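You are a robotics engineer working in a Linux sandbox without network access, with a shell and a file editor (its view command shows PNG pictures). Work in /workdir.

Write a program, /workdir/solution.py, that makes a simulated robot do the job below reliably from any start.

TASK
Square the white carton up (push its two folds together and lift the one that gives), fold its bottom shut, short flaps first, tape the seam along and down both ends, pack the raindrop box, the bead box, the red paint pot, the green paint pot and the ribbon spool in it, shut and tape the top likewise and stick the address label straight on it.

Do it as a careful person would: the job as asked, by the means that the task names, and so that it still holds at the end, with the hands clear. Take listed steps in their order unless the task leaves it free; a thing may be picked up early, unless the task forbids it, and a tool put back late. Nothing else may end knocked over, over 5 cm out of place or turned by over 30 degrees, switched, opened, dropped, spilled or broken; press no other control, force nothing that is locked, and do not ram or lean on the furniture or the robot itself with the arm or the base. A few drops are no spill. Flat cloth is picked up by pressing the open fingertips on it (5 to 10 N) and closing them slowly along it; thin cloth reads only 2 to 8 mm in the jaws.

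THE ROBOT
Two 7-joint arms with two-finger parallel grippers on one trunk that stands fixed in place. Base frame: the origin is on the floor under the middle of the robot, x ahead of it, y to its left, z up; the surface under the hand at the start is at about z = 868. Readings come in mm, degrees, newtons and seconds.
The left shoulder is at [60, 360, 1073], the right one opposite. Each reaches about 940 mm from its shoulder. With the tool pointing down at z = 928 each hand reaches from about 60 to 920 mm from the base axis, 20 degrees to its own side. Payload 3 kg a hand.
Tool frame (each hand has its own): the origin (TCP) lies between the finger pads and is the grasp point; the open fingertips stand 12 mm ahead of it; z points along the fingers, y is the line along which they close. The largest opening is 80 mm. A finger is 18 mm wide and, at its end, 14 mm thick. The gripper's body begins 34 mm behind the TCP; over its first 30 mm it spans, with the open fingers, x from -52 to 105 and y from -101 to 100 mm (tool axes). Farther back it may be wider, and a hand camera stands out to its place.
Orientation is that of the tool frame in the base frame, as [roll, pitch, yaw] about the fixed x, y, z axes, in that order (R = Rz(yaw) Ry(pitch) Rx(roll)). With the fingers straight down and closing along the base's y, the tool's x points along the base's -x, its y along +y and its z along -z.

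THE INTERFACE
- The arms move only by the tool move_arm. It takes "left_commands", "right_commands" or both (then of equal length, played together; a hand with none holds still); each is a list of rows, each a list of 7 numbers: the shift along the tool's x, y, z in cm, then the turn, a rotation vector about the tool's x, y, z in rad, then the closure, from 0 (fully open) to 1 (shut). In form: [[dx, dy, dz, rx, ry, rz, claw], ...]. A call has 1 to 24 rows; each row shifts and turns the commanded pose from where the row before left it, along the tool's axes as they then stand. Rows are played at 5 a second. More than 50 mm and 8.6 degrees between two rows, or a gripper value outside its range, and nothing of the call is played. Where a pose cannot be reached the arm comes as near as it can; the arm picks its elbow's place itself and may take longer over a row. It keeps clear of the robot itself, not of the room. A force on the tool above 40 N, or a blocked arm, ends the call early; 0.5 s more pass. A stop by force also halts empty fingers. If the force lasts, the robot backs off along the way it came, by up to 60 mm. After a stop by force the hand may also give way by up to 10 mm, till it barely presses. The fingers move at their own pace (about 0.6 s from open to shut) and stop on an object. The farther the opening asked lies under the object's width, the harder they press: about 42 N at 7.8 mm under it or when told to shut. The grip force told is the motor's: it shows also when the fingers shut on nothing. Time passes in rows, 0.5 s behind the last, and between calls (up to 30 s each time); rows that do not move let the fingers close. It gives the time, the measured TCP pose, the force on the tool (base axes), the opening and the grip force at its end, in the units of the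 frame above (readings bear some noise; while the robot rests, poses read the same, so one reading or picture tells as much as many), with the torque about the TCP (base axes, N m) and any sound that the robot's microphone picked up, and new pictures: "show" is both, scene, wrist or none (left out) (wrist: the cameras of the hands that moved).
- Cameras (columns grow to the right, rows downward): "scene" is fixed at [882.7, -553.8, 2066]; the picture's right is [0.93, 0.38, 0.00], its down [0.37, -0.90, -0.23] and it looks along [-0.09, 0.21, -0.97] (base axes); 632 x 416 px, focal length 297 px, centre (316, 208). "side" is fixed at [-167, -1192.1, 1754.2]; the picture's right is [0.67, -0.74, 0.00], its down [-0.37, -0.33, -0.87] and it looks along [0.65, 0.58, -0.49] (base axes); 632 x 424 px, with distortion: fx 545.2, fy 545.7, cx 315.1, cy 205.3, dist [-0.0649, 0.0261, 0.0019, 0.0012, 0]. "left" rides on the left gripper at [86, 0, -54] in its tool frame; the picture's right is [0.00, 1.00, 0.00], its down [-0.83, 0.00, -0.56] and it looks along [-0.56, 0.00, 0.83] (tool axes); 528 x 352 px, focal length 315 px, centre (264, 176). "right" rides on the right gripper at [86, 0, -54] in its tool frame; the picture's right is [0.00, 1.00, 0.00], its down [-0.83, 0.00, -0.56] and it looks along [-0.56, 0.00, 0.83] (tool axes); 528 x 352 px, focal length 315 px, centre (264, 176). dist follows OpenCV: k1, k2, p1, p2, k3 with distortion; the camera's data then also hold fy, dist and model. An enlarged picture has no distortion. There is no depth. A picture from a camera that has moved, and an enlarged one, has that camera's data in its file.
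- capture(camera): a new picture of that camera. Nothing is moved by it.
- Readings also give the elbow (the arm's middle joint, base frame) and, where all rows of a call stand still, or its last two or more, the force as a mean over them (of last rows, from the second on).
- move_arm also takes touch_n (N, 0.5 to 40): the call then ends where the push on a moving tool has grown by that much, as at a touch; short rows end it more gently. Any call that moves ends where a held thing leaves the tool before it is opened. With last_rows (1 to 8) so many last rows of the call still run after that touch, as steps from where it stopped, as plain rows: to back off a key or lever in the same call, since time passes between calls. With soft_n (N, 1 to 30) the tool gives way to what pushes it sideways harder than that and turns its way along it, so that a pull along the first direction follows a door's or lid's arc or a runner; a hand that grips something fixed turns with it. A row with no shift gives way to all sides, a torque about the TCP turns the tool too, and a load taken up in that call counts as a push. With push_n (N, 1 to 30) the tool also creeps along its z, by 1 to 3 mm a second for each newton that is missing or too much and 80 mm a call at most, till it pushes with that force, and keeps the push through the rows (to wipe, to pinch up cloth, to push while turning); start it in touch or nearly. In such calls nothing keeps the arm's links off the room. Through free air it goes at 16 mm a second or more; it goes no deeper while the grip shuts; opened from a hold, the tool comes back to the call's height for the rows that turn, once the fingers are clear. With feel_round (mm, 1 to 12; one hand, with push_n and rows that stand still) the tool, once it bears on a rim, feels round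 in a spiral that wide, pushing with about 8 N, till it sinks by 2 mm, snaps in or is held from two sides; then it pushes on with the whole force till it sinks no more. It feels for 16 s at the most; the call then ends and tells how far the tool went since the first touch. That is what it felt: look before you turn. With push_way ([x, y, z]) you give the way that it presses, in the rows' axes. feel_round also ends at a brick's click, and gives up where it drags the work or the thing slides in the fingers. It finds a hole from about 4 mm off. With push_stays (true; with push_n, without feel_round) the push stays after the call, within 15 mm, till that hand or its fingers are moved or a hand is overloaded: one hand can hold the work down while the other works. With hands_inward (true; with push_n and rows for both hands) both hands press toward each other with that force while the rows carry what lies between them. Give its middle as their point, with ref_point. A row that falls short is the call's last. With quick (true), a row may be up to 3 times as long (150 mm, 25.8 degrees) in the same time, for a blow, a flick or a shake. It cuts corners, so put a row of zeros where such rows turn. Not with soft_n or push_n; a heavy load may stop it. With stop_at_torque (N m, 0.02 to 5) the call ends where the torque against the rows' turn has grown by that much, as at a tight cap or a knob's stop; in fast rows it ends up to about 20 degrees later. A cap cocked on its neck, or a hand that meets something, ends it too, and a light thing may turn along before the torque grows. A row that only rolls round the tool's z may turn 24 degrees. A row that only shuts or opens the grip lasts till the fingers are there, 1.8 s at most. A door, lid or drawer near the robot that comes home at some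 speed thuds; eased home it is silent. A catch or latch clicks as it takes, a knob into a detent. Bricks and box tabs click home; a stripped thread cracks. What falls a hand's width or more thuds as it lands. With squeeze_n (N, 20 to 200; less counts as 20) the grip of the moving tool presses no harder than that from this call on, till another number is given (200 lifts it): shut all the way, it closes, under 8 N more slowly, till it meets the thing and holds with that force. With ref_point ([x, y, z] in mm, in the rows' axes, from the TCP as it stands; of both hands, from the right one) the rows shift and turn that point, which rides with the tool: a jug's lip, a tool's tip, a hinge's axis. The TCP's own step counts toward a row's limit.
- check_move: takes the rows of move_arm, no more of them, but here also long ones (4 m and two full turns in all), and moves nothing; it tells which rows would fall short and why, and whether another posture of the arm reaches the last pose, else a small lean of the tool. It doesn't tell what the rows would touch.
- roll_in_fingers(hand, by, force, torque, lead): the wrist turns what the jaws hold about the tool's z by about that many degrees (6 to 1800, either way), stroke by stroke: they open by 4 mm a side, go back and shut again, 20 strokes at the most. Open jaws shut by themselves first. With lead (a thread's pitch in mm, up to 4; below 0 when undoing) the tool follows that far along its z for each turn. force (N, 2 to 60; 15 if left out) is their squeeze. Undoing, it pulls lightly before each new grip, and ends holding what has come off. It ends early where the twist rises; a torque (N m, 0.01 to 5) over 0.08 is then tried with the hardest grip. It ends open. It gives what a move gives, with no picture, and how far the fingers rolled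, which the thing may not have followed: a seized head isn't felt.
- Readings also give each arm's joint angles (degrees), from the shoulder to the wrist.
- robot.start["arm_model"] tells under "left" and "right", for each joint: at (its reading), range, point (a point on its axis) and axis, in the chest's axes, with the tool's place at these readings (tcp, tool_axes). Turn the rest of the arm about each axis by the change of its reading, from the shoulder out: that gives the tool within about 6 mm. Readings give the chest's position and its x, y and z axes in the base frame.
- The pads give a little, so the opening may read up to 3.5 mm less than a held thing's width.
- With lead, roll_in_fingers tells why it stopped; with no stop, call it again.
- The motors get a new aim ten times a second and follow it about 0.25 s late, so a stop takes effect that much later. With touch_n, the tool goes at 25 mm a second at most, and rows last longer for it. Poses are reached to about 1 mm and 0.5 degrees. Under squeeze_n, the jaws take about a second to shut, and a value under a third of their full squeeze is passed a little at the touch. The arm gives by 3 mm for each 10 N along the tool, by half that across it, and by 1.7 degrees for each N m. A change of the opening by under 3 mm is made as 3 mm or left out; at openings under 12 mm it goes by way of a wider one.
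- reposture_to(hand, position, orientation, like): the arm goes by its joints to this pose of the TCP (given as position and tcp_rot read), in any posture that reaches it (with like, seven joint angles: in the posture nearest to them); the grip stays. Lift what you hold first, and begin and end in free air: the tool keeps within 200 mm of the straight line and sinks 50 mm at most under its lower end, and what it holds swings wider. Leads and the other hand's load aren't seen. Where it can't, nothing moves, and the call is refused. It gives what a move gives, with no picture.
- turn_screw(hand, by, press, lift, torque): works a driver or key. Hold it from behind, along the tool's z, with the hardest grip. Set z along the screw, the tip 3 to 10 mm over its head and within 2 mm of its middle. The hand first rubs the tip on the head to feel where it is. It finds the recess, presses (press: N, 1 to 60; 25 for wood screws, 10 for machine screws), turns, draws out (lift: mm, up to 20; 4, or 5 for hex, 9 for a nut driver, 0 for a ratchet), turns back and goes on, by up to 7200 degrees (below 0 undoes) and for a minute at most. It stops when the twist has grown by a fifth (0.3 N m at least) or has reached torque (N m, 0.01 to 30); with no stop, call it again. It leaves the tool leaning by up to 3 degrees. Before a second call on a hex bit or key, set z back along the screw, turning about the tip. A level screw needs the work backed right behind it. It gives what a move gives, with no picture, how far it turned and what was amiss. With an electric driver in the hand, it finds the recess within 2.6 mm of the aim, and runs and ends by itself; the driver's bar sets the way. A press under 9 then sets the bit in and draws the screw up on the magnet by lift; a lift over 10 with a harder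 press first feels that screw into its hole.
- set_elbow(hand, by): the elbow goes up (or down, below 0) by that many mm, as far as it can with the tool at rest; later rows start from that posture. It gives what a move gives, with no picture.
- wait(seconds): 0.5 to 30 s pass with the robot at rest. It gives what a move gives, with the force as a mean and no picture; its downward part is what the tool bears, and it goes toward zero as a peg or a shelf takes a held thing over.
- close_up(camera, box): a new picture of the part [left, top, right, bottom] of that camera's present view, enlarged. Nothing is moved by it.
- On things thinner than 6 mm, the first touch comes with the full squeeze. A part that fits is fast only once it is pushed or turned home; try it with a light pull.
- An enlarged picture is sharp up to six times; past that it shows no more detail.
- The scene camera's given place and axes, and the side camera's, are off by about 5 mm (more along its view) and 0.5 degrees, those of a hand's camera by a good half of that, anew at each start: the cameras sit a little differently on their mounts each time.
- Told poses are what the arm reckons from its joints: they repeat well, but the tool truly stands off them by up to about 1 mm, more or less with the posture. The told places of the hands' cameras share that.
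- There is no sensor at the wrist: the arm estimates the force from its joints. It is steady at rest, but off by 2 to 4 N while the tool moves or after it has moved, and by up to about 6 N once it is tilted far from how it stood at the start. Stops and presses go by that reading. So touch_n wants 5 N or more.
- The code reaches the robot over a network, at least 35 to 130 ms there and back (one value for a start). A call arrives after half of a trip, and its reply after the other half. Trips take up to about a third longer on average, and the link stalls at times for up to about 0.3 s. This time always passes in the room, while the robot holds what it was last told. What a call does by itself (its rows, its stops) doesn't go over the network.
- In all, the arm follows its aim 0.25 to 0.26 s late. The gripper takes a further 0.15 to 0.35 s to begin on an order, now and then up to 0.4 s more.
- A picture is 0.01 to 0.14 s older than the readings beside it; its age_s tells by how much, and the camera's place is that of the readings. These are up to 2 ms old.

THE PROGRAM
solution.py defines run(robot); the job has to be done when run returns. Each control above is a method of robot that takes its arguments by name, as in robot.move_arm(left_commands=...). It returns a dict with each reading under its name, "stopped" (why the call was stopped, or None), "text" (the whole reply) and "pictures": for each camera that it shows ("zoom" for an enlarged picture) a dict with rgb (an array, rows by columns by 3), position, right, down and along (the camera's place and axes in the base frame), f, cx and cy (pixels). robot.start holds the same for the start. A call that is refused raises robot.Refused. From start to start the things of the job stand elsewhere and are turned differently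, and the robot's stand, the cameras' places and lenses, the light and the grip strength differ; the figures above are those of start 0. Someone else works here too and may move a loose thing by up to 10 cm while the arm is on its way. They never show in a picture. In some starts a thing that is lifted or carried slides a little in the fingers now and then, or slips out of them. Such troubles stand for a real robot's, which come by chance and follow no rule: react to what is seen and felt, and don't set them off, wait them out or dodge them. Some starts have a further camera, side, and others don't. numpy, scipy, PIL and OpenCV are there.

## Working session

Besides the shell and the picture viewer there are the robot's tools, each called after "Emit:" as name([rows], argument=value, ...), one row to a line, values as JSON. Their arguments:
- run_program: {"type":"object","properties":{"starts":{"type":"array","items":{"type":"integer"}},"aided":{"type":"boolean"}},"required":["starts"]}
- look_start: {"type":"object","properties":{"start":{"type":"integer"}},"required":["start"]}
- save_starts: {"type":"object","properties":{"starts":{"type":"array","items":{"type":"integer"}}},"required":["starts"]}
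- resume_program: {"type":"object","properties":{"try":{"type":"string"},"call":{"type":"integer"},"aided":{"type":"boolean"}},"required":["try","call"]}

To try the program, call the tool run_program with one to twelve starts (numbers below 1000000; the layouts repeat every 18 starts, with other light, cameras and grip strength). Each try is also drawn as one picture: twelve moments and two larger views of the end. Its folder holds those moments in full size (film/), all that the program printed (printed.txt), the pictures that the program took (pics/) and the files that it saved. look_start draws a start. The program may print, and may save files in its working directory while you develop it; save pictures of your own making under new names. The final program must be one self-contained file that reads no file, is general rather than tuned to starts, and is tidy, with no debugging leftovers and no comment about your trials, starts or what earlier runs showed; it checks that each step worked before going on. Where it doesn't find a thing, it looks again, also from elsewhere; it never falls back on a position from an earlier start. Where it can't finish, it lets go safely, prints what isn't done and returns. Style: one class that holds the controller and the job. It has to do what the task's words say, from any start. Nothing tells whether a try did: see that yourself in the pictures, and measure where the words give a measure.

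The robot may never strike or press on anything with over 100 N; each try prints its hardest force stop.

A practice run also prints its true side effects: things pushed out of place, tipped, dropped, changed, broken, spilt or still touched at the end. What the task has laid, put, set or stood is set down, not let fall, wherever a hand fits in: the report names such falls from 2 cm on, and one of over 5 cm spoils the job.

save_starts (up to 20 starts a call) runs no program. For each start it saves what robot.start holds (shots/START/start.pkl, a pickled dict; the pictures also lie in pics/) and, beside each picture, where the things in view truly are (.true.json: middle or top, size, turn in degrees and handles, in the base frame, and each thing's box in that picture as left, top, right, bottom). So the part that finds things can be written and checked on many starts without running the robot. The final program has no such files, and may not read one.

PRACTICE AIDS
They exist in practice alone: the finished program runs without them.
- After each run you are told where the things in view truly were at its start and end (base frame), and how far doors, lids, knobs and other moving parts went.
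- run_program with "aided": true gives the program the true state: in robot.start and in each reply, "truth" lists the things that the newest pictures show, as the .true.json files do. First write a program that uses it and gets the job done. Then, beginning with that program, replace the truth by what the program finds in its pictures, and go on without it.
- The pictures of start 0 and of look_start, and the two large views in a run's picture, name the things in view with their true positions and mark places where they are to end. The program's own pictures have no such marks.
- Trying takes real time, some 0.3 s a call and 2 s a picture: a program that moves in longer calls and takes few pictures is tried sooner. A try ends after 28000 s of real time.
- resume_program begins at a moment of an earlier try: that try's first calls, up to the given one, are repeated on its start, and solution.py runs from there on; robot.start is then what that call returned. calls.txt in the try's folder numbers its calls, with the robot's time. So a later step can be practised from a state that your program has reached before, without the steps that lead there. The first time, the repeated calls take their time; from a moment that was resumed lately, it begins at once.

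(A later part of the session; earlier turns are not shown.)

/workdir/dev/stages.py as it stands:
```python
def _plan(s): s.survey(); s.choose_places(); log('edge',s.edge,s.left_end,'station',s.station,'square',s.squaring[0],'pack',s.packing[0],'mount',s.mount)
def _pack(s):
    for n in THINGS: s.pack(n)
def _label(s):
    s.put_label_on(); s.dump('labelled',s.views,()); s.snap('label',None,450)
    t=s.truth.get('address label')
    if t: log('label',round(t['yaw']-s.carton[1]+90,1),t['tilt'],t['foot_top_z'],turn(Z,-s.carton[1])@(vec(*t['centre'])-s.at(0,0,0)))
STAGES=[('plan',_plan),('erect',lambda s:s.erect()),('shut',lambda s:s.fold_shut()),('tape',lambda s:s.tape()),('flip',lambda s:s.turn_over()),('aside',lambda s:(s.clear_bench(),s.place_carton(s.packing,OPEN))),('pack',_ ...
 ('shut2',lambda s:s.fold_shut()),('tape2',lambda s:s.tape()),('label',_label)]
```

```bash
cd /workdir/dev; ls; wc -l head.py job.py job2.py see.py aid.py stages.py; cat head.py
```

```text
G
L
S
T
aid.bak
aid.py
b.py
bak
e1.py
e10.py
e11.py
e12.py
e13.py
e14.py
e15.py
e16.py
e17.py
e18.py
e19.py
e2.py
e3.py
e4.py
e5.py
e6.py
e7.py
e8.py
e9.py
g3.py
gs.py
gs2.py
gun.py
gunmeas.py
handview.py
head.py
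job.py
job2.py
kin.py
lib.py
maps.py
mk.sh
ov.py
pv.py
see.py
sheet.py
st.py
stages.bak
stages.keep
stages.py
sub.py
t1.py
t2.py
v1.py
v2.py
v3.py
v4.py
v5.py
v6.py
v7.py
w1.py
w1b.py
w2.py
w3.py
w4.py
  410 head.py
  603 job.py
  155 job2.py
  261 see.py
  122 aid.py
    9 stages.py
 1560 total
"""Makes up a flat carton, packs five things in it, tapes it shut and labels it.

Lengths are in mm, angles in degrees, forces in N, all in the robot's base frame unless
they go through `at`, which takes the standing carton's frame: origin on the bench under
its middle, x along the seam away from the robot, y to the left, z up.
"""
import contextlib
import itertools
import math
from types import SimpleNamespace

import cv2
import numpy as np
from scipy import ndimage, optimize
from scipy.spatial.transform import Rotation

X, Y, Z = np.eye(3)


def vec(*values):
    return np.array(values, float)


def norm(v):
    return float(np.linalg.norm(v))


def turn(axis, degrees):
    return Rotation.from_rotvec(axis * math.radians(degrees)).as_matrix()


def sincos(degrees):
    return math.sin(math.radians(degrees)), math.cos(math.radians(degrees))


def wrap(degrees, period=360):
    return (degrees + period / 2) % period - period / 2


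def frame(z, x):
    """Tool orientation with the fingers along z and the camera on the side of x."""
    return np.column_stack([x, np.cross(z, x), z])


def down(yaw=0):
    """Fingers straight down; at yaw 0 the camera is on the robot's side."""
    return turn(Z, yaw) @ frame(-Z, -X)


def outline(middle, yaw, x0, x1, y0, y1):
    """Corners, seen from above, of a rectangle that is given in a turned frame."""
    corners = np.array([[x0, y0], [x1, y0], [x1, y1], [x0, y1]], float)
    return corners @ turn(Z, yaw)[:2, :2].T + middle[:2]


def around(p, reach):
    return p[0] - reach, p[0] + reach, p[1] - reach, p[1] + reach


def gap(a, b):
    """Room between two rectangles; below zero where they overlap."""
    sides = np.array([a[1] - a[0], a[3] - a[0], b[1] - b[0], b[3] - b[0]])
    sides /= np.linalg.norm(sides, axis=1, keepdims=True)
    pa, pb = a @ sides.T, b @ sides.T
    return float(np.maximum(pa.min(0) - pb.max(0), pb.min(0) - pa.max(0)).max())


def block(middle, yaw, box, z0, z1):
    """Corners of a block that stands on `outline(middle, yaw, *box)`."""
    return np.array([(*corner, z) for corner in outline(middle, yaw, *box) for z in (z0, z1)])


def drum(middle, radius, z0, z1):
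    return np.array([(*(middle[:2] + radius * vec(*sincos(angle))), z)
                     for angle in range(0, 360, 18) for z in (z0, z1)])


def project(view, points):
    seen = (points - view.eye) @ view.axes.T
    return seen[..., :2] / np.maximum(seen[..., 2:], 20) * view.focus + view.centre


def sample(view, image, points):
    """The image's values at a grid of points; zero outside it."""
    where = project(view, points).astype(np.float32)
    return cv2.remap(image, where[..., 0], where[..., 1], cv2.INTER_LINEAR)


def shade(view, colour):
    """From 0 to 1, how much each pixel has that colour."""
    red, blue, light = view.red, view.blue, view.light
    margins = {
        "white": lambda: (blue - red + 0.42, 0.25 - blue + red, 0.25 - abs(red), (light + 1.2) / 3),
        "paper": lambda: (blue - red + 0.42, 0.25 - blue + red, 0.25 - abs(red), (light + 0.3) / 3),
        "dark": lambda: (blue - red + 0.42, 0.25 - abs(red), (-0.55 - light) / 3),
        "wood": lambda: (red - 0.1, 0.45 - red, -0.15 - blue, (light + 0.9) / 3),
        "brown": lambda: (red - 0.1, 0.5 - red, -0.15 - blue, (-0.4 - light) / 2),
        "tape": lambda: (red - 0.2, -0.2 - blue),
        "blue": lambda: (blue - red - 0.45,),
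        "green": lambda: (-0.1 - red, -0.15 - blue),
        "pink": lambda: (red - 0.2, blue - 0.04 * red, (light + 0.9) / 3),
        "red": lambda: (red - 0.62 + 0.25 * light, blue + 0.5 * red, 0.04 * red - blue, (light + 1.2) / 3),
        "orange": lambda: (2 * (red - np.clip(0.39 - 0.35 * light, 0.3, 0.5)), -0.65 * red - blue,
                           blue + 1.8 * red, (light + 1) / 3)}[colour]()
    return np.clip(0.5 + 8 * np.minimum.reduce(margins), 0, 1) * view.free


def cover(views, scores, solids):
    """Sum and mean of the scores under the silhouettes of convex solids."""
    total, area = 0, 1
    for view, score in zip(views, scores):
        mask = np.zeros(score.shape, np.uint8)
        for solid in solids:
            cv2.fillConvexPoly(mask, cv2.convexHull((project(view, solid) * 16).astype(np.int32)), 1, shift=4)
        mask[FINGER_ROW:] = 0
        count = cv2.countNonZero(mask)
        total, area = total + cv2.mean(score, mask)[0] * count, area + count
    return total, total / area


def share(views, colour, solids):
    """How much of the solids' silhouettes has that colour."""
    return cover(views, [shade(view, colour) for view in views], solids)[1]


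def fit(views, colours, shape, guesses, steps):
    """Parameters that lay the silhouettes of `shape` over the colours, given with their weights."""
    scores = [np.minimum(sum(weight * shade(view, colour) for colour, weight in colours.items()), 2) - 1
              for view in views]

    def misfit(params):
        return -cover(views, scores, shape(params))[0]

    best = min((vec(*guess) for guess in guesses), key=misfit)
    for scale in (1, 0.5, 0.15):
        simplex = best + np.vstack([np.zeros(len(best)), np.diag(steps) * scale])
        best = optimize.minimize(misfit, best, method="Nelder-Mead", options={
            "initial_simplex": simplex, "xatol": 0.1, "fatol": 1, "maxfev": 60 * len(best), "adaptive": True}).x
    return best


BENCH = 868.0
HANDS = ("left", "right")
SIDE = {"left": 1, "right": -1}
SHOULDER = {"left": vec(60, 360, 1073), "right": vec(60, -360, 1073)}
POSTURE = [-12.0, -38.0, -4.0, 131.0, -3.0, 87.0, -16.0]    # joint angles of a parked arm
TIP = 12                # from the TCP to the fingertips
CAMERA = vec(86, 0, -54)                # a hand's camera in its tool frame
CAMERA_PITCH = 34                       # how far it looks across the fingers
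PAD_CORNER = vec(3, 39.5, 14)           # what it sees of an open finger's black pad
FINGER_ROW = 254                        # below this row the fingers are in its picture

HALF_LONG, HALF_WIDE = 118.5, 103.5     # the squared carton's outer faces from its middle
SHORT_HINGE, LONG_HINGE = 116.7, 101.7  # the flaps' hinges from its middle
FLAP = 100
FLAP_GRIP = 65                          # from a flap's hinge to the TCP, with the palm on its edge
TOP_UPTURNED, TOP_UPRIGHT = 192, 93.8   # height of the long flaps' hinges
FLOOR = 7.5                             # height of the upright carton's inside
OVER_FLAPS = BENCH + 244                # what hangs in the jaws there clears the open carton
LOWEST = 32                             # any lower over it, the wrist would bear on the flaps
PINCH = 157                             # height at which the lying tube is pinched
TURN_PINCH = 70                         # and the carton, from its bottom, to turn it over
OPEN, SPLAYED, AJAR = (0, 0, 0, 0), (-17, -17, 0, 0), (47, 47)     # flap angles, long ones first
FLAT = (-146, 146, -315, 115)           # the flat carton about its front wall's middle

GUN_GRIP = vec(-40, -17, 1)             # gun's frame: x to its nose, y to its roll's side
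GUN_HAND = turn(Y, 15) @ down()         # leaning to the nose keeps both carton ends in reach
GUN_ROLLER = vec(142, -48, 0)
GUN_ROLL = vec(37, 11, 0)
GUN_TOE = vec(147, -54, -29)
GUN_HANDLE = 22         # between the jaws
ON_END = HALF_LONG + 12                 # the roller's axle when it touches an end wall
ROLLING = 9             # the force on it
TAPE_END = 58           # how far the tape runs down each end
LABEL_PLACE = 51        # from the seam to the label's middle
LABEL_HEIGHT = 75       # on its feeder
LABEL, FEEDER = (-60, 60, -46, 46), (-37, 83, -60, 60)      # both about the label's middle

COLOURS = {"raindrop box": "blue", "bead box": "orange", "red paint pot": "red",
           "green paint pot": "green", "ribbon spool": "pink"}
# name: (width, length, height, round)
THINGS = {"raindrop box": (50, 80, 32, False), "bead box": (45, 60, 35, False),
          "red paint pot": (40, 40, 45, True), "green paint pot": (40, 40, 45, True),
          "ribbon spool": (48, 48, 26, True)}
# The hand fits only into the carton's middle, so the spool rides on the raindrop box.
# name: (TCP in the carton, its yaw, height under the thing, grasp's turn on it, its shift along it)
PACKED = {"raindrop box": ((0, -42), -90, 0, 0, 14), "bead box": ((0, 42), 90, 0, 90, 13),
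          "red paint pot": ((24, 9), 45, 0, 0, 0), "green paint pot": ((-24, 9), 135, 0, 0, 0),
          "ribbon spool": ((0, -42), -90, 32, 0, 0)}


def spare(hand, p, along=-Z):
    """How much farther the arm could stretch with its TCP at p and its fingers along that way."""
    wrist = p - 207 * along - SHOULDER[hand]
    ahead = float(wrist @ along)
    return 715 - math.hypot(ahead, norm(wrist - ahead * along) - 88)


def in_reach(hand, p, along=-Z):
    """p, or a point nearer the shoulder that the hand reaches."""
    back = (SHOULDER[hand] - p) * vec(1, 1, 0)
    return next((q for q in (p + back * k for k in np.arange(0, 1, 0.01)) if spare(hand, q, along) > 8), p)


def azimuth(hand, p):
    """The direction from that hand's shoulder to p."""
    arm = p - SHOULDER[hand]
    return math.degrees(math.atan2(arm[1], arm[0]))


class Stuck(Exception):
    """A step did not work and the job cannot go on."""


class Packer:
    def __init__(self, robot):
        self.robot = robot
        self.reply = robot.start
        self.aim = {hand: self.pose(hand) for hand in HANDS}
        self.opening = {hand: self.width(hand) for hand in HANDS}
        self.heard = ""
        self.mount = {hand: np.zeros(3) for hand in HANDS}      # the cameras' offsets
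        self.wood = {hand: vec(190, 146, 94) for hand in HANDS}  # the bench's colour in them
        self.edge = None        # x of the bench's front edge
        self.left_end = None    # y up to which the bench is free of the brown box
        self.flat = None        # places are (point, yaw)
        self.gun = None
        self.label = None
        self.things = {}        # those still on the bench
        self.squaring = None    # where the carton is squared up, taped and packed
        self.station = None
        self.packing = None
        self.carton = None
        self.top = None         # height of its long flaps' hinges
        self.flaps = OPEN       # angles of the flaps that stand up
        self.skew = 0           # how far it is out of square
        self.pinch_half = None  # from its middle to the fingertips, while it is pinched
        self.views = []         # the last pictures of it
        self.way_back = []      # for the tape gun, from where it is at work

    # ------------------------------------------------------------------ moving

    def pose(self, hand):
        angles = self.reply[hand + "_tcp_rot"]
        return (vec(*self.reply[hand + "_position"]),
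                Rotation.from_euler("xyz", angles, degrees=True).as_matrix())

    def force(self, hand):
        return vec(*self.reply[hand + "_ft_force"])

    def width(self, hand):
        return self.reply[hand + "_gripper_width"]

    def holds(self, hand, span):
        return span - 7.5 < self.width(hand) < span + 6

    def rows(self, ways, mm, deg):
        """Cuts way points (position, orientation, opening; None keeps) into rows."""
        now = {hand: (*self.aim[hand], self.opening[hand]) for hand in ways}
        rows = {hand: [] for hand in ways}
        ends = {hand: [] for hand in ways}
        for i in range(max(map(len, ways.values()))):
            legs = {}
            for hand, way in ways.items():
                asked = tuple(way[min(i, len(way) - 1)]) + (None, None)
                goal = tuple(old if new is None else new for old, new in zip(now[hand], asked))
                twist = Rotation.from_matrix(now[hand][1].T @ goal[1]).as_rotvec()
                legs[hand] = goal, goal[0] - now[hand][0], twist
            count = max(max(math.ceil(norm(shift) / mm - 1e-6), 1,
                            math.ceil(math.degrees(norm(twist)) / deg - 1e-6))
                        for _, shift, twist in legs.values())
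            for hand, (goal, shift, twist) in legs.items():
                p, R, _ = now[hand]
                for _ in range(count):
                    step = R.T @ shift / count / 10
                    rows[hand].append([*map(float, step), *map(float, twist / count),
                                       float(np.clip(1 - goal[2] / 80, 0, 1))])
                    p, R = p + shift / count, R @ Rotation.from_rotvec(twist / count).as_matrix()
                    ends[hand].append((p, R, goal[2]))
                now[hand] = goal
        return rows, ends

    def move(self, mm=40, deg=8, options=None, **ways):
        """Leads one hand or both through way points; tells whether they got there."""
        rows, ends = self.rows(ways, mm, deg)
        count = len(next(iter(rows.values())))
        for first in range(0, count, 24):
            commands = {hand + "_commands": rows[hand][first:first + 24] for hand in ways}
            self.reply = self.robot.move_arm(**commands, **(options or {}))
            self.heard += self.reply.get("heard") or ""
            failed = bool(self.reply["stopped"]) or "short by" in self.reply["text"]
            for hand in ways:
                p, R, self.opening[hand] = ends[hand][min(first + 24, count) - 1]
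                self.aim[hand] = p, R
            if failed:
                self.settle(*(HANDS if self.reply["stopped"] else ways))
                return False
        return True

    def must(self, mm=40, deg=8, **ways):
        if not self.move(mm, deg, **ways):
            raise Stuck(self.reply["stopped"] or "a place is out of reach")

    def attempt(self, *steps):
        """Tells whether the steps went through."""
        try:
            for step in steps:
                step()
        except (Stuck, self.robot.Refused) as trouble:
            print("Setback:", trouble)
            return False
        return True

    def shift(self, mm=40, **steps):
        self.must(mm, **{hand: [(self.aim[hand][0] + step,)] for hand, step in steps.items()})

    def rise(self, hand, z):
        """Up to that height: straight as far as the arm reaches, then toward the shoulder."""
        p, R = self.aim[hand]
        way = [(in_reach(hand, vec(p[0], p[1], height), R[:, 2]),) for height in np.linspace(p[2], z, 4)[1:]]
        return p[2] > z - 10 or self.move(mm=25, **{hand: way})

    def descend(self, hand, p):
        """Down to p, the last part gently; tells whether the way was free."""
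        if self.aim[hand][0][2] > p[2] + 70 and not self.move(mm=25, **{hand: [(p + 60 * Z,)]}):
            return False
        return self.move(mm=12, options={"touch_n": 12}, **{hand: [(p,)]})

    def settle(self, *hands):
        """Takes the measured poses as the commanded ones, as the robot does after a stop."""
        for hand in hands:
            self.aim[hand] = self.pose(hand)

    def jaws(self, hand, opening):
        self.must(**{hand: [(None, None, opening)] * 4})

    def feel(self, hand, way, newtons, limit, step=1.5):
        """Creeps along `way` till the push has grown by `newtons`; tells how far it went."""
        before, gone = self.force(hand), 0
        while gone < limit:
            self.shift(**{hand: way * step})
            gone += step
            if (before - self.force(hand)) @ way >= newtons:
                return gone
        return None

    def heading(self, hand):
        """Yaw of a hand that points down, unwound by the wrist's last joint."""
        p, R = self.aim[hand]
        wound = azimuth(hand, p) + SIDE[hand] * self.reply[hand + "_joint angles"][6]
        return wound + wrap(math.degrees(math.atan2(-R[0, 1], R[1, 1])) - wound)

    def unwound(self, hand, p, yaw):
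        """The same yaw within the wrist's range at p, and the room left to its ends."""
        middle = azimuth(hand, p) - SIDE[hand] * 45
        return middle + wrap(yaw - middle), 164 - abs(wrap(yaw - middle))

    def swing(self, hand, p, yaw, opening=None):
        """Way points to p, with the fingers down, turning the way that the wrist can."""
        start, first = self.aim[hand][0], self.heading(hand)
        last = self.unwound(hand, p, yaw)[0]
        parts = max(1, math.ceil(abs(last - first) / 75))
        return [(start + (p - start) * k / parts, down(first + (last - first) * k / parts), opening)
                for k in range(1, parts + 1)]

    def travel(self, hand, p, yaw, opening=None):
        """Takes a hand over p with its fingers down, high enough to pass all that is on the bench."""
        low = self.carton is None and max(p[1], self.aim[hand][0][1]) < self.left_end - 135
        z = BENCH + 125 if low else OVER_FLAPS
        if not self.rise(hand, z) and self.reply["stopped"]:
            return False
        return self.move(mm=35, **{hand: self.swing(hand, in_reach(hand, vec(p[0], p[1], z)), yaw, opening)})

    def park(self, *hands):
        """Takes hands that are clear of things up and aside, into a plain posture."""
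        homes = {hand: vec(380, 480 * SIDE[hand], 1230) for hand in hands}
        homes = {hand: home for hand, home in homes.items() if norm(self.aim[hand][0] - home) > 5}
        for hand in homes:
            self.rise(hand, 1160)
        if homes:
            self.move(mm=48, **{hand: self.swing(hand, home, 0) for hand, home in homes.items()})
        for hand, home in homes.items():
            if np.abs(vec(*self.reply[hand + "_joint angles"]) - POSTURE).max() > 15:
                with contextlib.suppress(self.robot.Refused):
                    self.reply = self.robot.reposture_to(
                        hand=hand, position=home.tolist(), orientation=[180.0, 0.0, 180.0], like=POSTURE)
                self.settle(hand)
            elif norm(self.pose(hand)[0] - self.aim[hand][0]) > 2.5:
                self.settle(hand)

    def withdraw(self):
        """After a setback: sets down what is pinched between the hands, draws them back and parks them."""
        if self.pinch_half:
            sink = self.aim["left"][0][2] - BENCH - TURN_PINCH
            self.move(mm=10, options={"touch_n": 6}, **{hand: [(self.aim[hand][0] - sink * Z,)] for hand in HANDS})
            self.pinch_half = None
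        for hand in HANDS:
            p, R = self.aim[hand]
            self.move(mm=15, **{hand: [(None, None, max(self.opening[hand], 20))] * 3 + [(p - 60 * R[:, 2],)]})
        self.park(*HANDS)

    def at(self, x, y, z, R=None, opening=None, back=0):
        """Way point in the carton's frame, z from the long flaps' hinges."""
        middle, yaw = self.carton
        M = turn(Z, yaw)
        p = vec(middle[0], middle[1], BENCH + self.top) + M @ vec(x, y, z)
        if R is None:
            return p
        return p - back * (M @ R)[:, 2], M @ R, opening
```

```bash
cd /workdir/dev; cat job.py
```

```text
    # ---------------------------------------------------------------- planning

    def feeder_outline(self):
        return outline(*self.label, -60, 82, -61, 61)

    def thing_outline(self, name):
        width, length = THINGS[name][:2]
        return outline(*self.things[name], -length / 2, length / 2, -width / 2, width / 2)

    def choose_places(self):
        """Where the carton is squared up, taped and packed, clear of the rest and in reach."""
        feeder = self.feeder_outline()
        roll = self.gun[0] + turn(Z, self.gun[1]) @ GUN_ROLL
        behind_gun = outline(vec(self.edge + 385, roll[1]), 0, 0, 200, -300, 150)

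        def station(x, y):
            """Turned so that the right arm is neither folded up at one end nor stretched at the other."""
            return vec(x, y, BENCH), 10 + (580 - x) / 10 + (y + 190) / 25

        def room(place):
            middle, yaw = place
            body = outline(middle, yaw, -HALF_LONG, HALF_LONG, -HALF_WIDE, HALF_WIDE)
            return min(body[:, 0].min() - self.edge + 10,
                       gap(body, feeder) - 20,
                       gap(outline(middle, yaw, 0, 200, -35, 35), feeder) - 10,
                       gap(outline(middle, yaw, 100, 260, -280, 0), behind_gun),
                       body[:, 1].min() - roll[1] - 260,
                       spare("left", middle + turn(Z, yaw) @ vec(40, LONG_HINGE, 300)) - 10,
                       middle[0] - 520, 652 - middle[0], 25) - abs(middle[1] + 200) / 50

        self.station = max((station(x, y) for x in range(510, 670, 4) for y in range(-290, -60, 5)), key=room)
        y = self.station[0][1]

        def rightmost(x, z, least):
            """The farthest place to the right, from `least` on, that the left hand has in reach."""
            return next(y for y in np.arange(least, 300, 5) if spare("left", vec(x, y, BENCH + z)) > 15)

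        x = max(self.edge + 112, 505)
        self.packing = vec(x, rightmost(x + 43, 245, y), BENCH), 90
        x = self.edge + 100
        self.squaring = vec(x, rightmost(x, 190, roll[1] + 142 - FLAT[2] + 135) - 135, BENCH), 0

    # ------------------------------------------------------------ small things

    def hand_room(self, p, yaw, opening, obstacles):
        """Room round a hand that points down with its TCP at p; obstacles: (outline, top)."""
        reach = opening / 2
        parts = [((-9, 9, reach, reach + 15), -TIP), ((-9, 9, -reach - 15, -reach), -TIP),
                 ((-11, 11, -reach - 26, reach + 26), 14), ((-20, 20, -101, 101), 34),
                 ((20, 52, -17, 17), 43), ((-110, -20, -13, 13), 48), ((-56, 56, -56, 56), 105)]
        return min([gap(outline(p, yaw, *box), shape) for box, height in parts
                    for shape, top in obstacles if top + 3 > p[2] + height], default=99)

    def obstacles(self, but=None):
        found = [(outline(*self.label, *box), BENCH + LABEL_HEIGHT + 2) for box in (FEEDER, LABEL)]
        found.append((outline(vec(self.edge, self.left_end - 6), 0, 0, 500, 0, 400), BENCH + 250))
        found += [(self.thing_outline(name), BENCH + THINGS[name][2])
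                  for name in self.things if name != but]
        if self.carton is not None:
            found.append((outline(*self.carton, -HALF_LONG, HALF_LONG, -HALF_WIDE, HALF_WIDE),
                          BENCH + 200))
        return found

    def grasp(self, name, by, packing):
        """TCP, yaw and the thing's width between the jaws, with the hand turned `by` on it."""
        width, length, height, is_round = THINGS[name]
        middle, lie = self.things[name]
        under, _, off_centre = PACKED[name][2:] if packing else (LOWEST, 0, 0)
        p = middle - turn(Z, lie + by) @ X * off_centre
        p[2] = BENCH + max(height - 9, 17, LOWEST - under)
        return p, lie + by, width if is_round or by % 180 == 0 else length

    def choose_grasp(self, name, hands, packing):
        """The roomiest grasp: its room, the hand and its turn on the thing."""
        width, length, _, is_round = THINGS[name]
        obstacles = self.obstacles(but=name)

        def rated(hand, by):
            p, yaw, span = self.grasp(name, by, packing)
            room = self.hand_room(p, yaw, span + 16, obstacles)
            return min(room, 14) + self.comfort(hand, p, yaw) - (0 if span == width else 5), room, hand, by

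        turns = range(PACKED[name][3] if packing else 0, 360, 10 if is_round else 180 if packing or length > 70 else 90)
        return max(rated(hand, by) for hand in hands for by in turns)[1:]

    def comfort(self, hand, p, yaw):
        """Falls as a hand that points down nears the end of its reach or of its wrist's range."""
        return (min(spare(hand, p + 110 * Z) - 10, 0) / 2 + min(self.unwound(hand, p, yaw)[1] - 40, 0) / 3
                - abs(wrap(yaw)) / 200 - norm(p - SHOULDER[hand]) / 200)

    def drag(self, hand, start, yaw, end, end_yaw, opening):
        """Slides a thing along the bench under the fingertips, which bear on its top at `start`."""
        self.travel(hand, start, yaw, opening)
        if self.descend(hand, start + (TIP + 6) * Z) and self.feel(hand, -Z, 8, 16, step=1):
            self.move(mm=10, deg=2, **{hand: [(vec(end[0], end[1], self.aim[hand][0][2]), down(end_yaw))]})
        self.rise(hand, start[2] + 110)

    def drag_clear(self, name, hands, packing):
        """Slides a thing to where the hand has room to grip it."""
        (middle, lie), obstacles = self.things[name], self.obstacles(but=name)

        def worth(step):
            gaps = []
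            for part in (0.5, 1):
                self.things[name] = middle + part * step, lie
                gaps += [gap(self.thing_outline(name), shape) for shape, _ in obstacles]
            return (min(self.choose_grasp(name, hands, packing)[0], 14) + 2 * min(*gaps, 10) - norm(step) / 50
                    + min(middle[0] + step[0] - self.edge - 55, 0))

        step = max((turn(Z, way) @ X * far for way in range(0, 360, 30) for far in (30, 55, 80)), key=worth)
        self.things[name] = middle + step, lie
        top = middle + THINGS[name][2] * Z
        _, hand, yaw = max((min(self.hand_room(p + 4 * Z, yaw, 8, obstacles) for p in (top, top + step)) / 4
                            + self.comfort(hand, top, yaw), hand, yaw) for hand in hands for yaw in range(0, 360, 15))
        self.drag(hand, top, yaw, top + step, yaw, 8)

    def take(self, name, hands, packing=False):
        """Picks a thing up; tells the hand, the grasp and the thing's width in it."""
        for _ in range(8):
            room, hand, by = self.choose_grasp(name, hands, packing)
            self.park(*(other for other in HANDS if other != hand))
            p, yaw, span = self.grasp(name, by, packing)
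            self.travel(hand, p, yaw, span + 16)
            close = self.hand_room(p + 80 * Z, yaw, span + 16, self.obstacles(but=name)) > 3
            self.move(**{hand: [(p + 80 * Z if close else None,)] * 3})
            middle, lie = self.things[name]
            found = self.see_thing(name, [self.view(hand)], around(middle, 120))
            if not found:
                self.find_thing(name, hand)
                continue
            self.things[name] = found[0], 0 if THINGS[name][3] else lie + wrap(found[1] - lie, 180)
            if norm(found[0] - middle) > 15 or abs(self.things[name][1] - lie) > 15:
                continue
            if room < 3:
                self.drag_clear(name, (hand,), packing)
                continue
            p, yaw, _ = self.grasp(name, by, packing)
            self.move(**{hand: [(p + 60 * Z, down(yaw))]})
            if self.descend(hand, p):
                self.jaws(hand, span - 9)
                self.rise(hand, p[2] + 15)
                if self.holds(hand, span):
                    return hand, p, yaw, span
                self.move(mm=12, options={"touch_n": 6}, **{hand: [(p,)]})
                self.jaws(hand, span + 16)
        raise Stuck(f"could not pick up the {name}")

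    def set_down(self, hand, p, span):
        """Lowers what the hand holds to p, or till it bears, and lets go."""
        if self.descend(hand, p + 14 * Z):
            self.feel(hand, -Z, 3, 15, step=2.5)
        self.jaws(hand, min(span + 10, 80))

    def zones(self):
        """The parts of the bench that the work on the carton takes up from now on."""
        zones = [outline(*self.station, -175, 230, -200, 175), outline(*self.packing, -140, 175, -160, 125)]
        if self.carton is None:
            zones += [outline(*self.flat, -160, 160, -330, 130), outline(*self.squaring, -170, 170, -340, 165),
                      outline(vec(self.edge + 120, self.station[0][1]), 0, -170, 170, -170, 170)]
        return zones

    def free_spot(self, name, hand, span):
        """Where, and with which yaw, a hand can leave a thing for the left one to pick up again."""
        obstacles, zones = self.obstacles(but=name), self.zones()
        length = sum(THINGS[name][:2]) - span

        def worth(place):
            p, yaw = vec(place[0], place[1], BENCH + 20), place[2]
            shape = outline(p, yaw, -length / 2, length / 2, -span / 2, span / 2)
            apart = min(gap(shape, other) for other, _ in obstacles)
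            room = self.hand_room(p, yaw, span + 16, obstacles)
            lack = min(apart - 8, room - 5, self.unwound(hand, p, yaw)[1] - 15,
                       *(spare(each, p + 110 * Z) - 10 for each in (hand, "left")), 0)
            return (100 * lack + 10 * min(*(gap(shape, zone) - 10 for zone in zones), 0)
                    + min(apart, 25) + min(room, 14) + self.comfort(hand, p, yaw) - place[1] / 50)

        x, y, yaw = max(itertools.product(np.arange(45, 300, 15) + self.edge, np.arange(-60, self.left_end - 50, 15),
                                          (0, 90, 180, -90)), key=worth)
        return vec(x, y, BENCH), yaw

    def clear_bench(self):
        """Moves the things that lie where the carton is to be worked on, or out of reach."""
        for name in sorted(self.things, key=lambda n: -self.things[n][0][1]):
            for _ in range(3):
                self.find_thing(name, "left" if self.things[name][0][1] > -150 else "right")
                if (min(gap(self.thing_outline(name), zone) for zone in self.zones()) > 0
                        and spare("left", self.things[name][0] + 135 * Z) > 5):
                    break
                hand, p, _, span = self.take(name, HANDS)
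                spot, yaw = self.free_spot(name, hand, span)
                self.travel(hand, spot, yaw)
                if self.holds(hand, span):
                    self.set_down(hand, vec(spot[0], spot[1], p[2]), span)
                self.things[name] = vec(*self.aim[hand][0][:2], BENCH), yaw + (0 if span == THINGS[name][0] else 90)
        self.park(*HANDS)

    # ------------------------------------------------------------- squaring up

    def slide_flat(self):
        """Slides the flat carton under the fingertips to where both hands reach its folds."""
        goal = self.squaring[0]
        for _ in range(5):
            self.find_flat()
            middle, yaw = self.flat
            if norm((middle - goal)[:2]) < 12 and abs(yaw) < 2.5:
                return
            spot = vec(0, -100, 16)
            self.drag("right", middle + turn(Z, yaw) @ spot, yaw, goal + spot, 0, 80)
            self.flat = goal, 0
        raise Stuck("could not slide the flat carton into place")

    def square_up(self):
        """Pushes the folds together, lifts the right one, and takes the tube between the hands."""
        middle, yaw = self.flat
        M = turn(Z, yaw)

        def at(y, z, R=None, opening=None):
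            return vec(middle[0], middle[1], BENCH) + M @ vec(0, y, z), None if R is None else M @ R, opening

        straddle = turn(X, 10) @ down()
        self.must(left=self.swing("left", at(FLAT[3] + 20, 130)[0], yaw - 90, 40))
        self.must(right=self.swing("right", at(FLAT[2] + 26, 130)[0], yaw, 80) + [(None,)] * 2)
        if not self.stayed(self.flat, self.flat_shape, "white", *HANDS):
            raise Stuck("the flat carton has moved")
        self.must(mm=20, left=[at(FLAT[3] + 20, 70)], right=[at(FLAT[2] + 26, 70, straddle)])
        if not (self.descend("left", at(FLAT[3] + 20, 15.5)[0]) and self.descend("right", at(FLAT[2] + 26, 23.2)[0])):
            raise Stuck("something is in the way at the flat carton's folds")
        if not self.squeeze(M @ Y, 24, 32):
            raise Stuck("the flat carton's folds were not felt")
        touch = {hand: (M.T @ (self.pose(hand)[0] - middle))[1] for hand in HANDS}
        give = {hand: (M.T @ (self.aim[hand][0] - middle))[1] - touch[hand] for hand in HANDS}

        def lift(*angles):
            """From 64 degrees on the wall bears on the left hand's housing, which goes along."""
            ways = {"left": [], "right": []}
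            for angle in angles:
                s, c = sincos(angle)
                share = np.interp(angle, (10, 20, 50, 70), (1, 0.6, 0.3, 0.1))
                lean = np.interp(angle, (10, 55), (0, 10))
                along = 76 * (vec(*sincos(max(angle, 64))) - sincos(64))
                ways["left"].append(at(touch["left"] + share * give["left"] + lean * 0.3 - along[1],
                                       15.5 + lean * 0.4 + along[0], turn(X, -lean) @ down(-90)))
                ways["right"].append(at(touch["right"] + share * give["right"] + 200 * (1 - c),
                                        16 + 200 * s - min(angle / 20, 2)))
            self.must(mm=8, **ways)

        lift(5, 10)
        lift(20, 30, 40, 50)
        lift(60, 70)
        lift(80, 86)
        if self.feel("right", -Z, 6, 14, step=1) is None:
            raise Stuck("the carton did not come up")
        wall = touch["right"] - 37 + 190
        far = wall + 2 * HALF_LONG
        self.must(mm=10, left=[at(far + 65, 40)])
        self.must(left=[at(far + 110, 190, down(-90)), at(far + 125, 190, down(), 62),
                        at(far + 50, PINCH, frame(-Y, -X))])
        self.must(mm=8, left=[at(far + TIP + 1, PINCH)])

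        def swung(tilt, opening, z):
            """The right hand turns level while its outer finger keeps the wall up."""
            R = turn(X, tilt) @ down()
            corner = R @ vec(0, -opening / 2, TIP)
            return at(wall - 1 - corner[1] - max(tilt - 90, 0) / 4, z - corner[2], R, opening)

        self.must(mm=8, deg=5, right=[swung(*pose) for pose in (
            (25, 70, 191), (45, 45, 190), (70, 28, 190), (97, 28, 190), (97, 14, 188), (97, 0, 186),
            (97, 0, 186), (90, 0, 186), (90, 20, 167), (90, 40, 147), (90, 62, PINCH - 31), (90, 62, PINCH - 31))])
        if not self.squeeze(M @ Y, 7, 14):
            raise Stuck("the squared carton was not felt between the hands")

    def squeeze(self, across, newtons, limit):
        """Brings the hands together till they press with that force."""
        def push():
            return (self.force("left") - self.force("right")) @ across / 2
< truncated lines 276-328 >
...          self.clear_bench()
            self.slide_flat()
            if self.attempt(self.square_up):
                self.stand_up()
                return
            self.withdraw()
        raise Stuck("could not square the carton up")

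    def flap_grip(self, hand, splay=0, skew=0, lift=0, back=0):
        """Way point for jaws round that hand's long flap, bent outward by `splay`."""
        side = SIDE[hand]
        (s, c), (ahead, aside) = sincos(splay), sincos(skew)
        return self.at(side * (55 - LONG_HINGE * ahead), side * (LONG_HINGE * aside + FLAP_GRIP * s),
                       FLAP_GRIP * c + lift, turn(X, -side * splay) @ down(-90 - 90 * side), back=back)

    def grip_flaps(self):
        """Takes both long flaps. The palms bear on their edges first, so that the carton stays."""
        splay, skew = -self.flaps[0], self.skew
        for hand in HANDS:
            above = self.flap_grip(hand, splay, skew, back=68)
            self.must(**{hand: self.swing(hand, above[0], self.carton[1] - 90 - 90 * SIDE[hand], 44) + [above]})
            self.must(mm=15, **{hand: [self.flap_grip(hand, splay, skew, back=4)]})
        if all(self.feel(hand, self.aim[hand][1][:, 2], 3, 10) for hand in HANDS):
            self.must(**{hand: [(None, None, 0)] * 5 for hand in HANDS})
        if not all(1.5 < self.width(hand) < 8 for hand in HANDS):
            raise Stuck("a long flap is not in the jaws")

    def place_carton(self, place, flaps):
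        """Carries the open carton there by its long flaps, squares it, and bends them as asked."""
        for slack in (1, 1, 1, 1.5, 2, 2):
            self.find_carton()
            middle, yaw = self.carton
            if (norm(middle - place[0]) < 12 * slack and abs(yaw - place[1]) < 5 * slack and abs(self.skew) < 5
                    and self.flaps == flaps):
                return
            if not self.attempt(self.grip_flaps):
                self.withdraw()
                continue
            if not self.attempt(lambda: self.carry_by_flaps(place, flaps)):
                self.carton = vec(*self.pinch_middle()[0][:2], BENCH), self.heading("right")
                self.move(mm=4, options={"touch_n": 8}, **{hand: [(self.aim[hand][0] - 12 * Z,)] for hand in HANDS})
            self.must(**{hand: [(None, None, 44)] * 4 for hand in HANDS})
            for hand in HANDS[::-1]:
                self.shift(**{hand: -75 * self.aim[hand][1][:, 2]})
                self.park(hand)
        raise Stuck("could not set the carton square in its place")

    def carry_by_flaps(self, place, flaps):
        (middle, yaw), splay = self.carton, -self.flaps[0]
        ways = {hand: [self.flap_grip(hand, splay, self.skew, 12)] for hand in HANDS}
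        for k in np.linspace(0, 1, 10)[1:]:
            self.carton = middle + (place[0] - middle) * k ** 2, yaw + (place[1] - yaw) * k
            for hand in HANDS:
                ways[hand].append(self.flap_grip(hand, splay, self.skew * (1 - k), 12))
        self.must(mm=15, deg=4, **ways)
        if self.top == TOP_UPTURNED and self.flaps == OPEN:
            self.train_creases()
        self.must(mm=4, **{hand: [self.flap_grip(hand, splay, lift=-1)] for hand in HANDS})
        if self.flaps != flaps:
            self.must(deg=7, **{hand: [self.flap_grip(hand, angle, lift=-1) for angle in (13, 26, 40, 28, 17)]
                                for hand in HANDS})
            self.flaps = flaps

    def train_creases(self):
        """Folds the tube nearly flat the other way, after which it springs back to square."""
        poses = [(splay, 0) for splay in (9, 18, 26)] + [(26, skew) for skew in range(16, 81, 16)]
        self.must(mm=15, deg=5, **{hand: [self.flap_grip(hand, *pose, 12) for pose in poses + poses[-2::-1] + [(0, 0)]]
                                   for hand in HANDS})

    # ----------------------------------------------------------------- folding

    def on_long_flap(self, hand, angle, x, radius=72, off=0, tilt=None):
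        """Way point for shut fingers on the outside of that hand's long flap."""
        side = SIDE[hand]
        s, c = sincos(angle)
        R = turn(X, -side * (90 - (np.clip(angle, 10, 55) if tilt is None else tilt))) @ down()
        return self.at(x, side * (LONG_HINGE - radius * s + (4 + off) * c),
                       radius * c + (4 + off) * s, R, 0, back=TIP)

    def fold_short_flaps(self):
        """Bears on each short flap's edge, so that the carton stays, and leads it in; holds both."""
        R = turn(X, 20) @ down(-90)
        self.must(right=self.swing("right", self.at(-90, -90, 145), self.carton[1] - 90, 0))
        for end in (-1, 1)[len(OPEN) - len(self.flaps):]:
            def on_edge(angle, lift):
                """The hand leans back to reach the far flap while that is upright."""
                s, c = sincos(angle)
                lean = turn(Y, min(angle - 45, 0) / 4 if end > 0 else 0)
                return self.at(end * (SHORT_HINGE + 4 - (FLAP + 2) * s), 0, FLAP * c + lift, lean @ R, 0, back=TIP)

            for first in (0, 14, 28):
                self.must(mm=25, right=[on_edge(first, 20), on_edge(first, 5)])
                free = self.force("right")[2]
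                gone = self.feel("right", -Z, 5, 11, step=1)
                if gone:
                    break
            lift = 5 - (gone or 5)
            for angle in range(first + 5, 21, 5):
                self.must(right=[on_edge(angle, lift)])
                lift += float(np.clip((self.force("right")[2] - free - 6) / 4, -1, 1))
            self.press(right=[on_edge(angle, lift) for angle in (30, 45, 60, 75, 90, 103)])
            self.must(mm=20, right=[on_edge(angle, lift) for angle, lift in ((80, 0), (60, 0), (45, 5), (45, 50))])
            self.flaps = self.flaps[:-1]
        self.flaps = AJAR
        self.must(right=[self.at(0, 0, 115, R, 80, back=TIP)] * 3 + [self.at(0, 0, 80, R, back=TIP)])
        self.must(mm=8, right=[self.at(0, 0, 40, R, back=TIP), self.at(0, 0, 10, R, 56, back=TIP),
                               self.at(0, 2, 0, turn(X, 28) @ down(-90), back=TIP)])

    def fold_long_flaps(self):
        """Folds the left long flap over the short ones while they are held, then the right."""
        def flap(hand, angles, **how):
            return [self.on_long_flap(hand, angle, -64 if hand == "left" else 20, **how) for angle in angles]

        start = flap("left", [-20], off=50)[0]
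        self.must(left=[(start[0] + 130 * Z, start[1], 0), start] + flap("left", [-20], off=10))
        self.press(left=flap("left", (0, 15, 30, 45, 60)))
        R = turn(X, 28) @ down(-90)
        self.must(mm=15, right=[self.at(0, -30, 70, R), self.at(0, -50, 160, R, 0)])
        self.press(left=flap("left", (75, 90)))
        start = flap("right", [-20], off=50)[0]
        self.must(right=[self.at(0, -200, 170, turn(X, 28) @ down()), (start[0] + 60 * Z, start[1])]
                  + flap("right", [-20], off=10))
        self.press(right=flap("right", (0, 20, 40, 60, 75, 90), radius=60))
        self.must(mm=10, left=flap("left", (75, 60)) + flap("left", [40], off=80),
                  right=flap("right", (75, 60), radius=60) + flap("right", [40], off=80))

    def even_flaps(self):
        """Presses both long flaps once, so that they rest alike and the carton stays when they are held."""
        self.park("right")
        self.hold_flaps()
        self.shift(mm=20, left=100 * Z)

    def press(self, **ways):
        """Goes through way points one by one, as far as the other arm allows, and gives up where a flap resists."""
        (hand, way), = ways.items()
        before = self.force(hand)
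        for point in way:
            self.move(mm=8, **{hand: [point]})
            if self.reply["stopped"] or norm(self.force(hand) - before) > 22:
                raise Stuck("a flap is jammed")

    def fold_shut(self):
        self.place_carton(self.station, SPLAYED)
        for _ in range(3):
            folded = self.attempt(self.fold_short_flaps, self.fold_long_flaps, self.even_flaps)
            if not folded:
                self.withdraw()
            angles = self.find_carton()
            if folded and min(angles) > 30:
                return
        raise Stuck("could not fold the flaps in")

    # ------------------------------------------------------------------ taping

    def hold_flaps(self):
        """The left hand presses both long flaps flat at the seam's near end."""
        R = turn(Y, -30) @ down()
        self.must(left=[self.at(-85, 0, 130, R, 80, back=TIP)] * 3 + [self.at(-85, 0, 82, R, 80, back=TIP)])
        self.must(mm=8, left=[self.at(-85, 0, z, R, opening, back=TIP)
                              for z, opening in ((60, 75), (40, 56), (20, 46), (8, 44), (4, 44))])
        if not self.feel("left", -Z, 12, 12, step=1):
            raise Stuck("the flaps were not felt")

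    def take_gun(self):
        for _ in range(4):
            self.find_gun()
            middle, yaw = self.gun
            p = middle + turn(Z, yaw) @ GUN_GRIP
            self.must(right=self.swing("right", p + 110 * Z, yaw, 52) + [(p + 60 * Z, turn(Z, yaw) @ GUN_HAND)] * 3)
            if (self.stayed(self.gun, self.gun_shape, "red", "right")
                    and self.move(mm=15, options={"touch_n": 10}, right=[(p,)])):
                self.jaws("right", 0)
                if self.holds("right", GUN_HANDLE):
                    return
                self.jaws("right", 52)
            self.shift(right=120 * Z)
        raise Stuck("could not pick up the tape gun")

    def gun_tipping(self, place):
        """Way from lying to nearly upright with the nose on the bench; level, it would sag in the jaws."""
        middle, yaw = place
        start, end = middle + turn(Z, yaw) @ GUN_GRIP, vec(self.edge + 20, self.station[0][1] - 300, 0)
        way = []
        for k in np.linspace(0, 1, 9):
            G = turn(Z, yaw + (-5 - yaw) * k) @ turn(Y, 45 * k) @ turn(X, 60 * k)
            p = start + (end - start) * k
            p[2] = BENCH + (G @ (GUN_GRIP - GUN_TOE))[2]
            way.append((p, G @ GUN_HAND))
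        return way

    def roller_at(self, x, z, slope, y=0):
        """Way point that puts the gun's roller there; at slope 90 its nose points down.

        Beside the carton the gun is turned to the right, or its handle would meet the forearm."""
        s, c = sincos(slope)
        nose, roll = vec(c, 0, -s), vec(s, 0, c)
        G = turn(Z, (self.carton[1] + 5) * y / 270) @ np.column_stack([nose, roll, np.cross(nose, roll)])
        return self.at(*(vec(x, y, z) + G @ (GUN_GRIP - GUN_ROLLER)), G @ GUN_HAND, 0)

    def roll_on_end(self, end, first, last, slope):
        """Feels for an end wall and rolls along it. The gun twists in the jaws, so pressing takes a growing lead."""
        lead = float(np.interp(self.reply["right_grip_force"], (22, 42), (15, 10))) * (1 if end > 0 else 0.7)
        self.must(mm=10, right=[self.roller_at(end * (ON_END + 9), first, slope)])
        gone = self.feel("right", turn(Z, self.carton[1]) @ X * -end, 5, 18) or 18
        self.must(mm=8, right=[self.roller_at(end * (ON_END + 9 - gone - lead), last, slope)])

    def roll_on_top(self, stops, z, free):
        """Rolls along the seam with an even force; tells the roller's last height."""
        for x in stops:
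            self.must(mm=10, right=[self.roller_at(x, z, 86)])
            z += 0.2 * float(np.clip(self.force("right")[2] - free[2] - ROLLING, -6, 6))
        return z

    def roll_tape(self):
        """Up the far end, along the seam, down the near end, and off."""
        far, near = ON_END, -ON_END
        beside = [self.roller_at(-20, -20, 45, y=-270), self.roller_at(70, 30, 65, y=-150)]
        behind = [self.roller_at(far + 10, 26, 72), self.roller_at(far + 10, 0, 78),
                  self.roller_at(far + 10, -TAPE_END, 84)]
        self.must(mm=25, deg=5, right=self.gun_tipping(self.gun))
        self.way_back = beside[::-1]
        self.must(mm=25, deg=5, right=beside + behind[:1])
        self.way_back = (beside + behind[:2])[::-1]
        self.must(mm=20, right=behind[1:] + [self.roller_at(far + 9, -TAPE_END, 90)])
        free = self.force("right")
        self.heard = ""
        self.roll_on_end(1, -TAPE_END, 0, 91)
        if "rip" not in self.heard:
            raise Stuck("the tape does not stick")
        self.heard = ""
        self.must(mm=8, right=[self.roller_at(far, 2, 90), self.roller_at(far - 3, 20, 86),
                               self.roller_at(HALF_LONG - 11, 20, 86)])
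        self.way_back = [self.roller_at(40, 45, 80)] + beside[::-1]
        gone = self.feel("right", -Z, ROLLING - 2, 16, step=1)
        if gone is None:
            raise Stuck("the tape gun did not meet the carton's top")
        z = self.roll_on_top((HALF_LONG - 16, 85, 55, 20, -20), 20 - gone, free)
        self.shift(left=15 * Z)
        self.must(left=[self.at(-90, 100, 50, turn(Y, -30) @ down(), 0),
                        self.on_long_flap("left", 90, 0, 30, off=20, tilt=45),
                        self.on_long_flap("left", 90, 0, 30, off=4, tilt=45)])
        self.feel("left", -Z, 18, 14)
        z = self.roll_on_top((-24, -55, -85, -HALF_LONG + 10), z, free)
        self.must(mm=10, deg=6, right=[self.roller_at(-HALF_LONG, z + 6, 86), self.roller_at(near + 3, z + 6, 40),
                                       self.roller_at(near - 8, 8, 30), self.roller_at(near - 9, -4, 27)])
        whole = "snap" not in self.heard
        off = self.roller_at(near - 105, -TAPE_END + 15, 78)
        self.way_back = [off, self.roller_at(-200, -20, 70, y=-150), self.roller_at(-90, -20, 45, y=-270)]
        self.roll_on_end(-1, -16, -TAPE_END, 27)
        self.must(mm=6, deg=4, right=[self.roller_at(near - 4, -TAPE_END, 30), self.roller_at(near - 5, -TAPE_END, 50)])
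        self.must(mm=20, right=[off])
        if not whole:
            raise Stuck("the tape parted")

    def tape(self):
        """Tapes the seam and puts the gun back; if the gun slips out, it is picked up where it fell."""
        home = None
        for _ in range(3):
            self.find_gun()
            self.hold_flaps()
            self.take_gun()
            home, self.way_back = home or self.gun, []
            rolled = self.attempt(self.roll_tape)
            for point in self.way_back + self.gun_tipping(home)[::-1]:
                if self.holds("right", GUN_HANDLE):
                    self.move(mm=25, deg=5, right=[point])
            dropped = not self.holds("right", GUN_HANDLE)
            self.move(right=[(None, None, 52)] * 4 + [(self.aim["right"][0] + 120 * Z,)])
            self.move(left=[(self.aim["left"][0] + 80 * Z,)])
            self.flaps = ()
            self.find_carton()
            if rolled and not dropped and self.tape_shows():
                return
            self.flaps = AJAR
            self.find_carton()
        raise Stuck("could not tape the seam")
```

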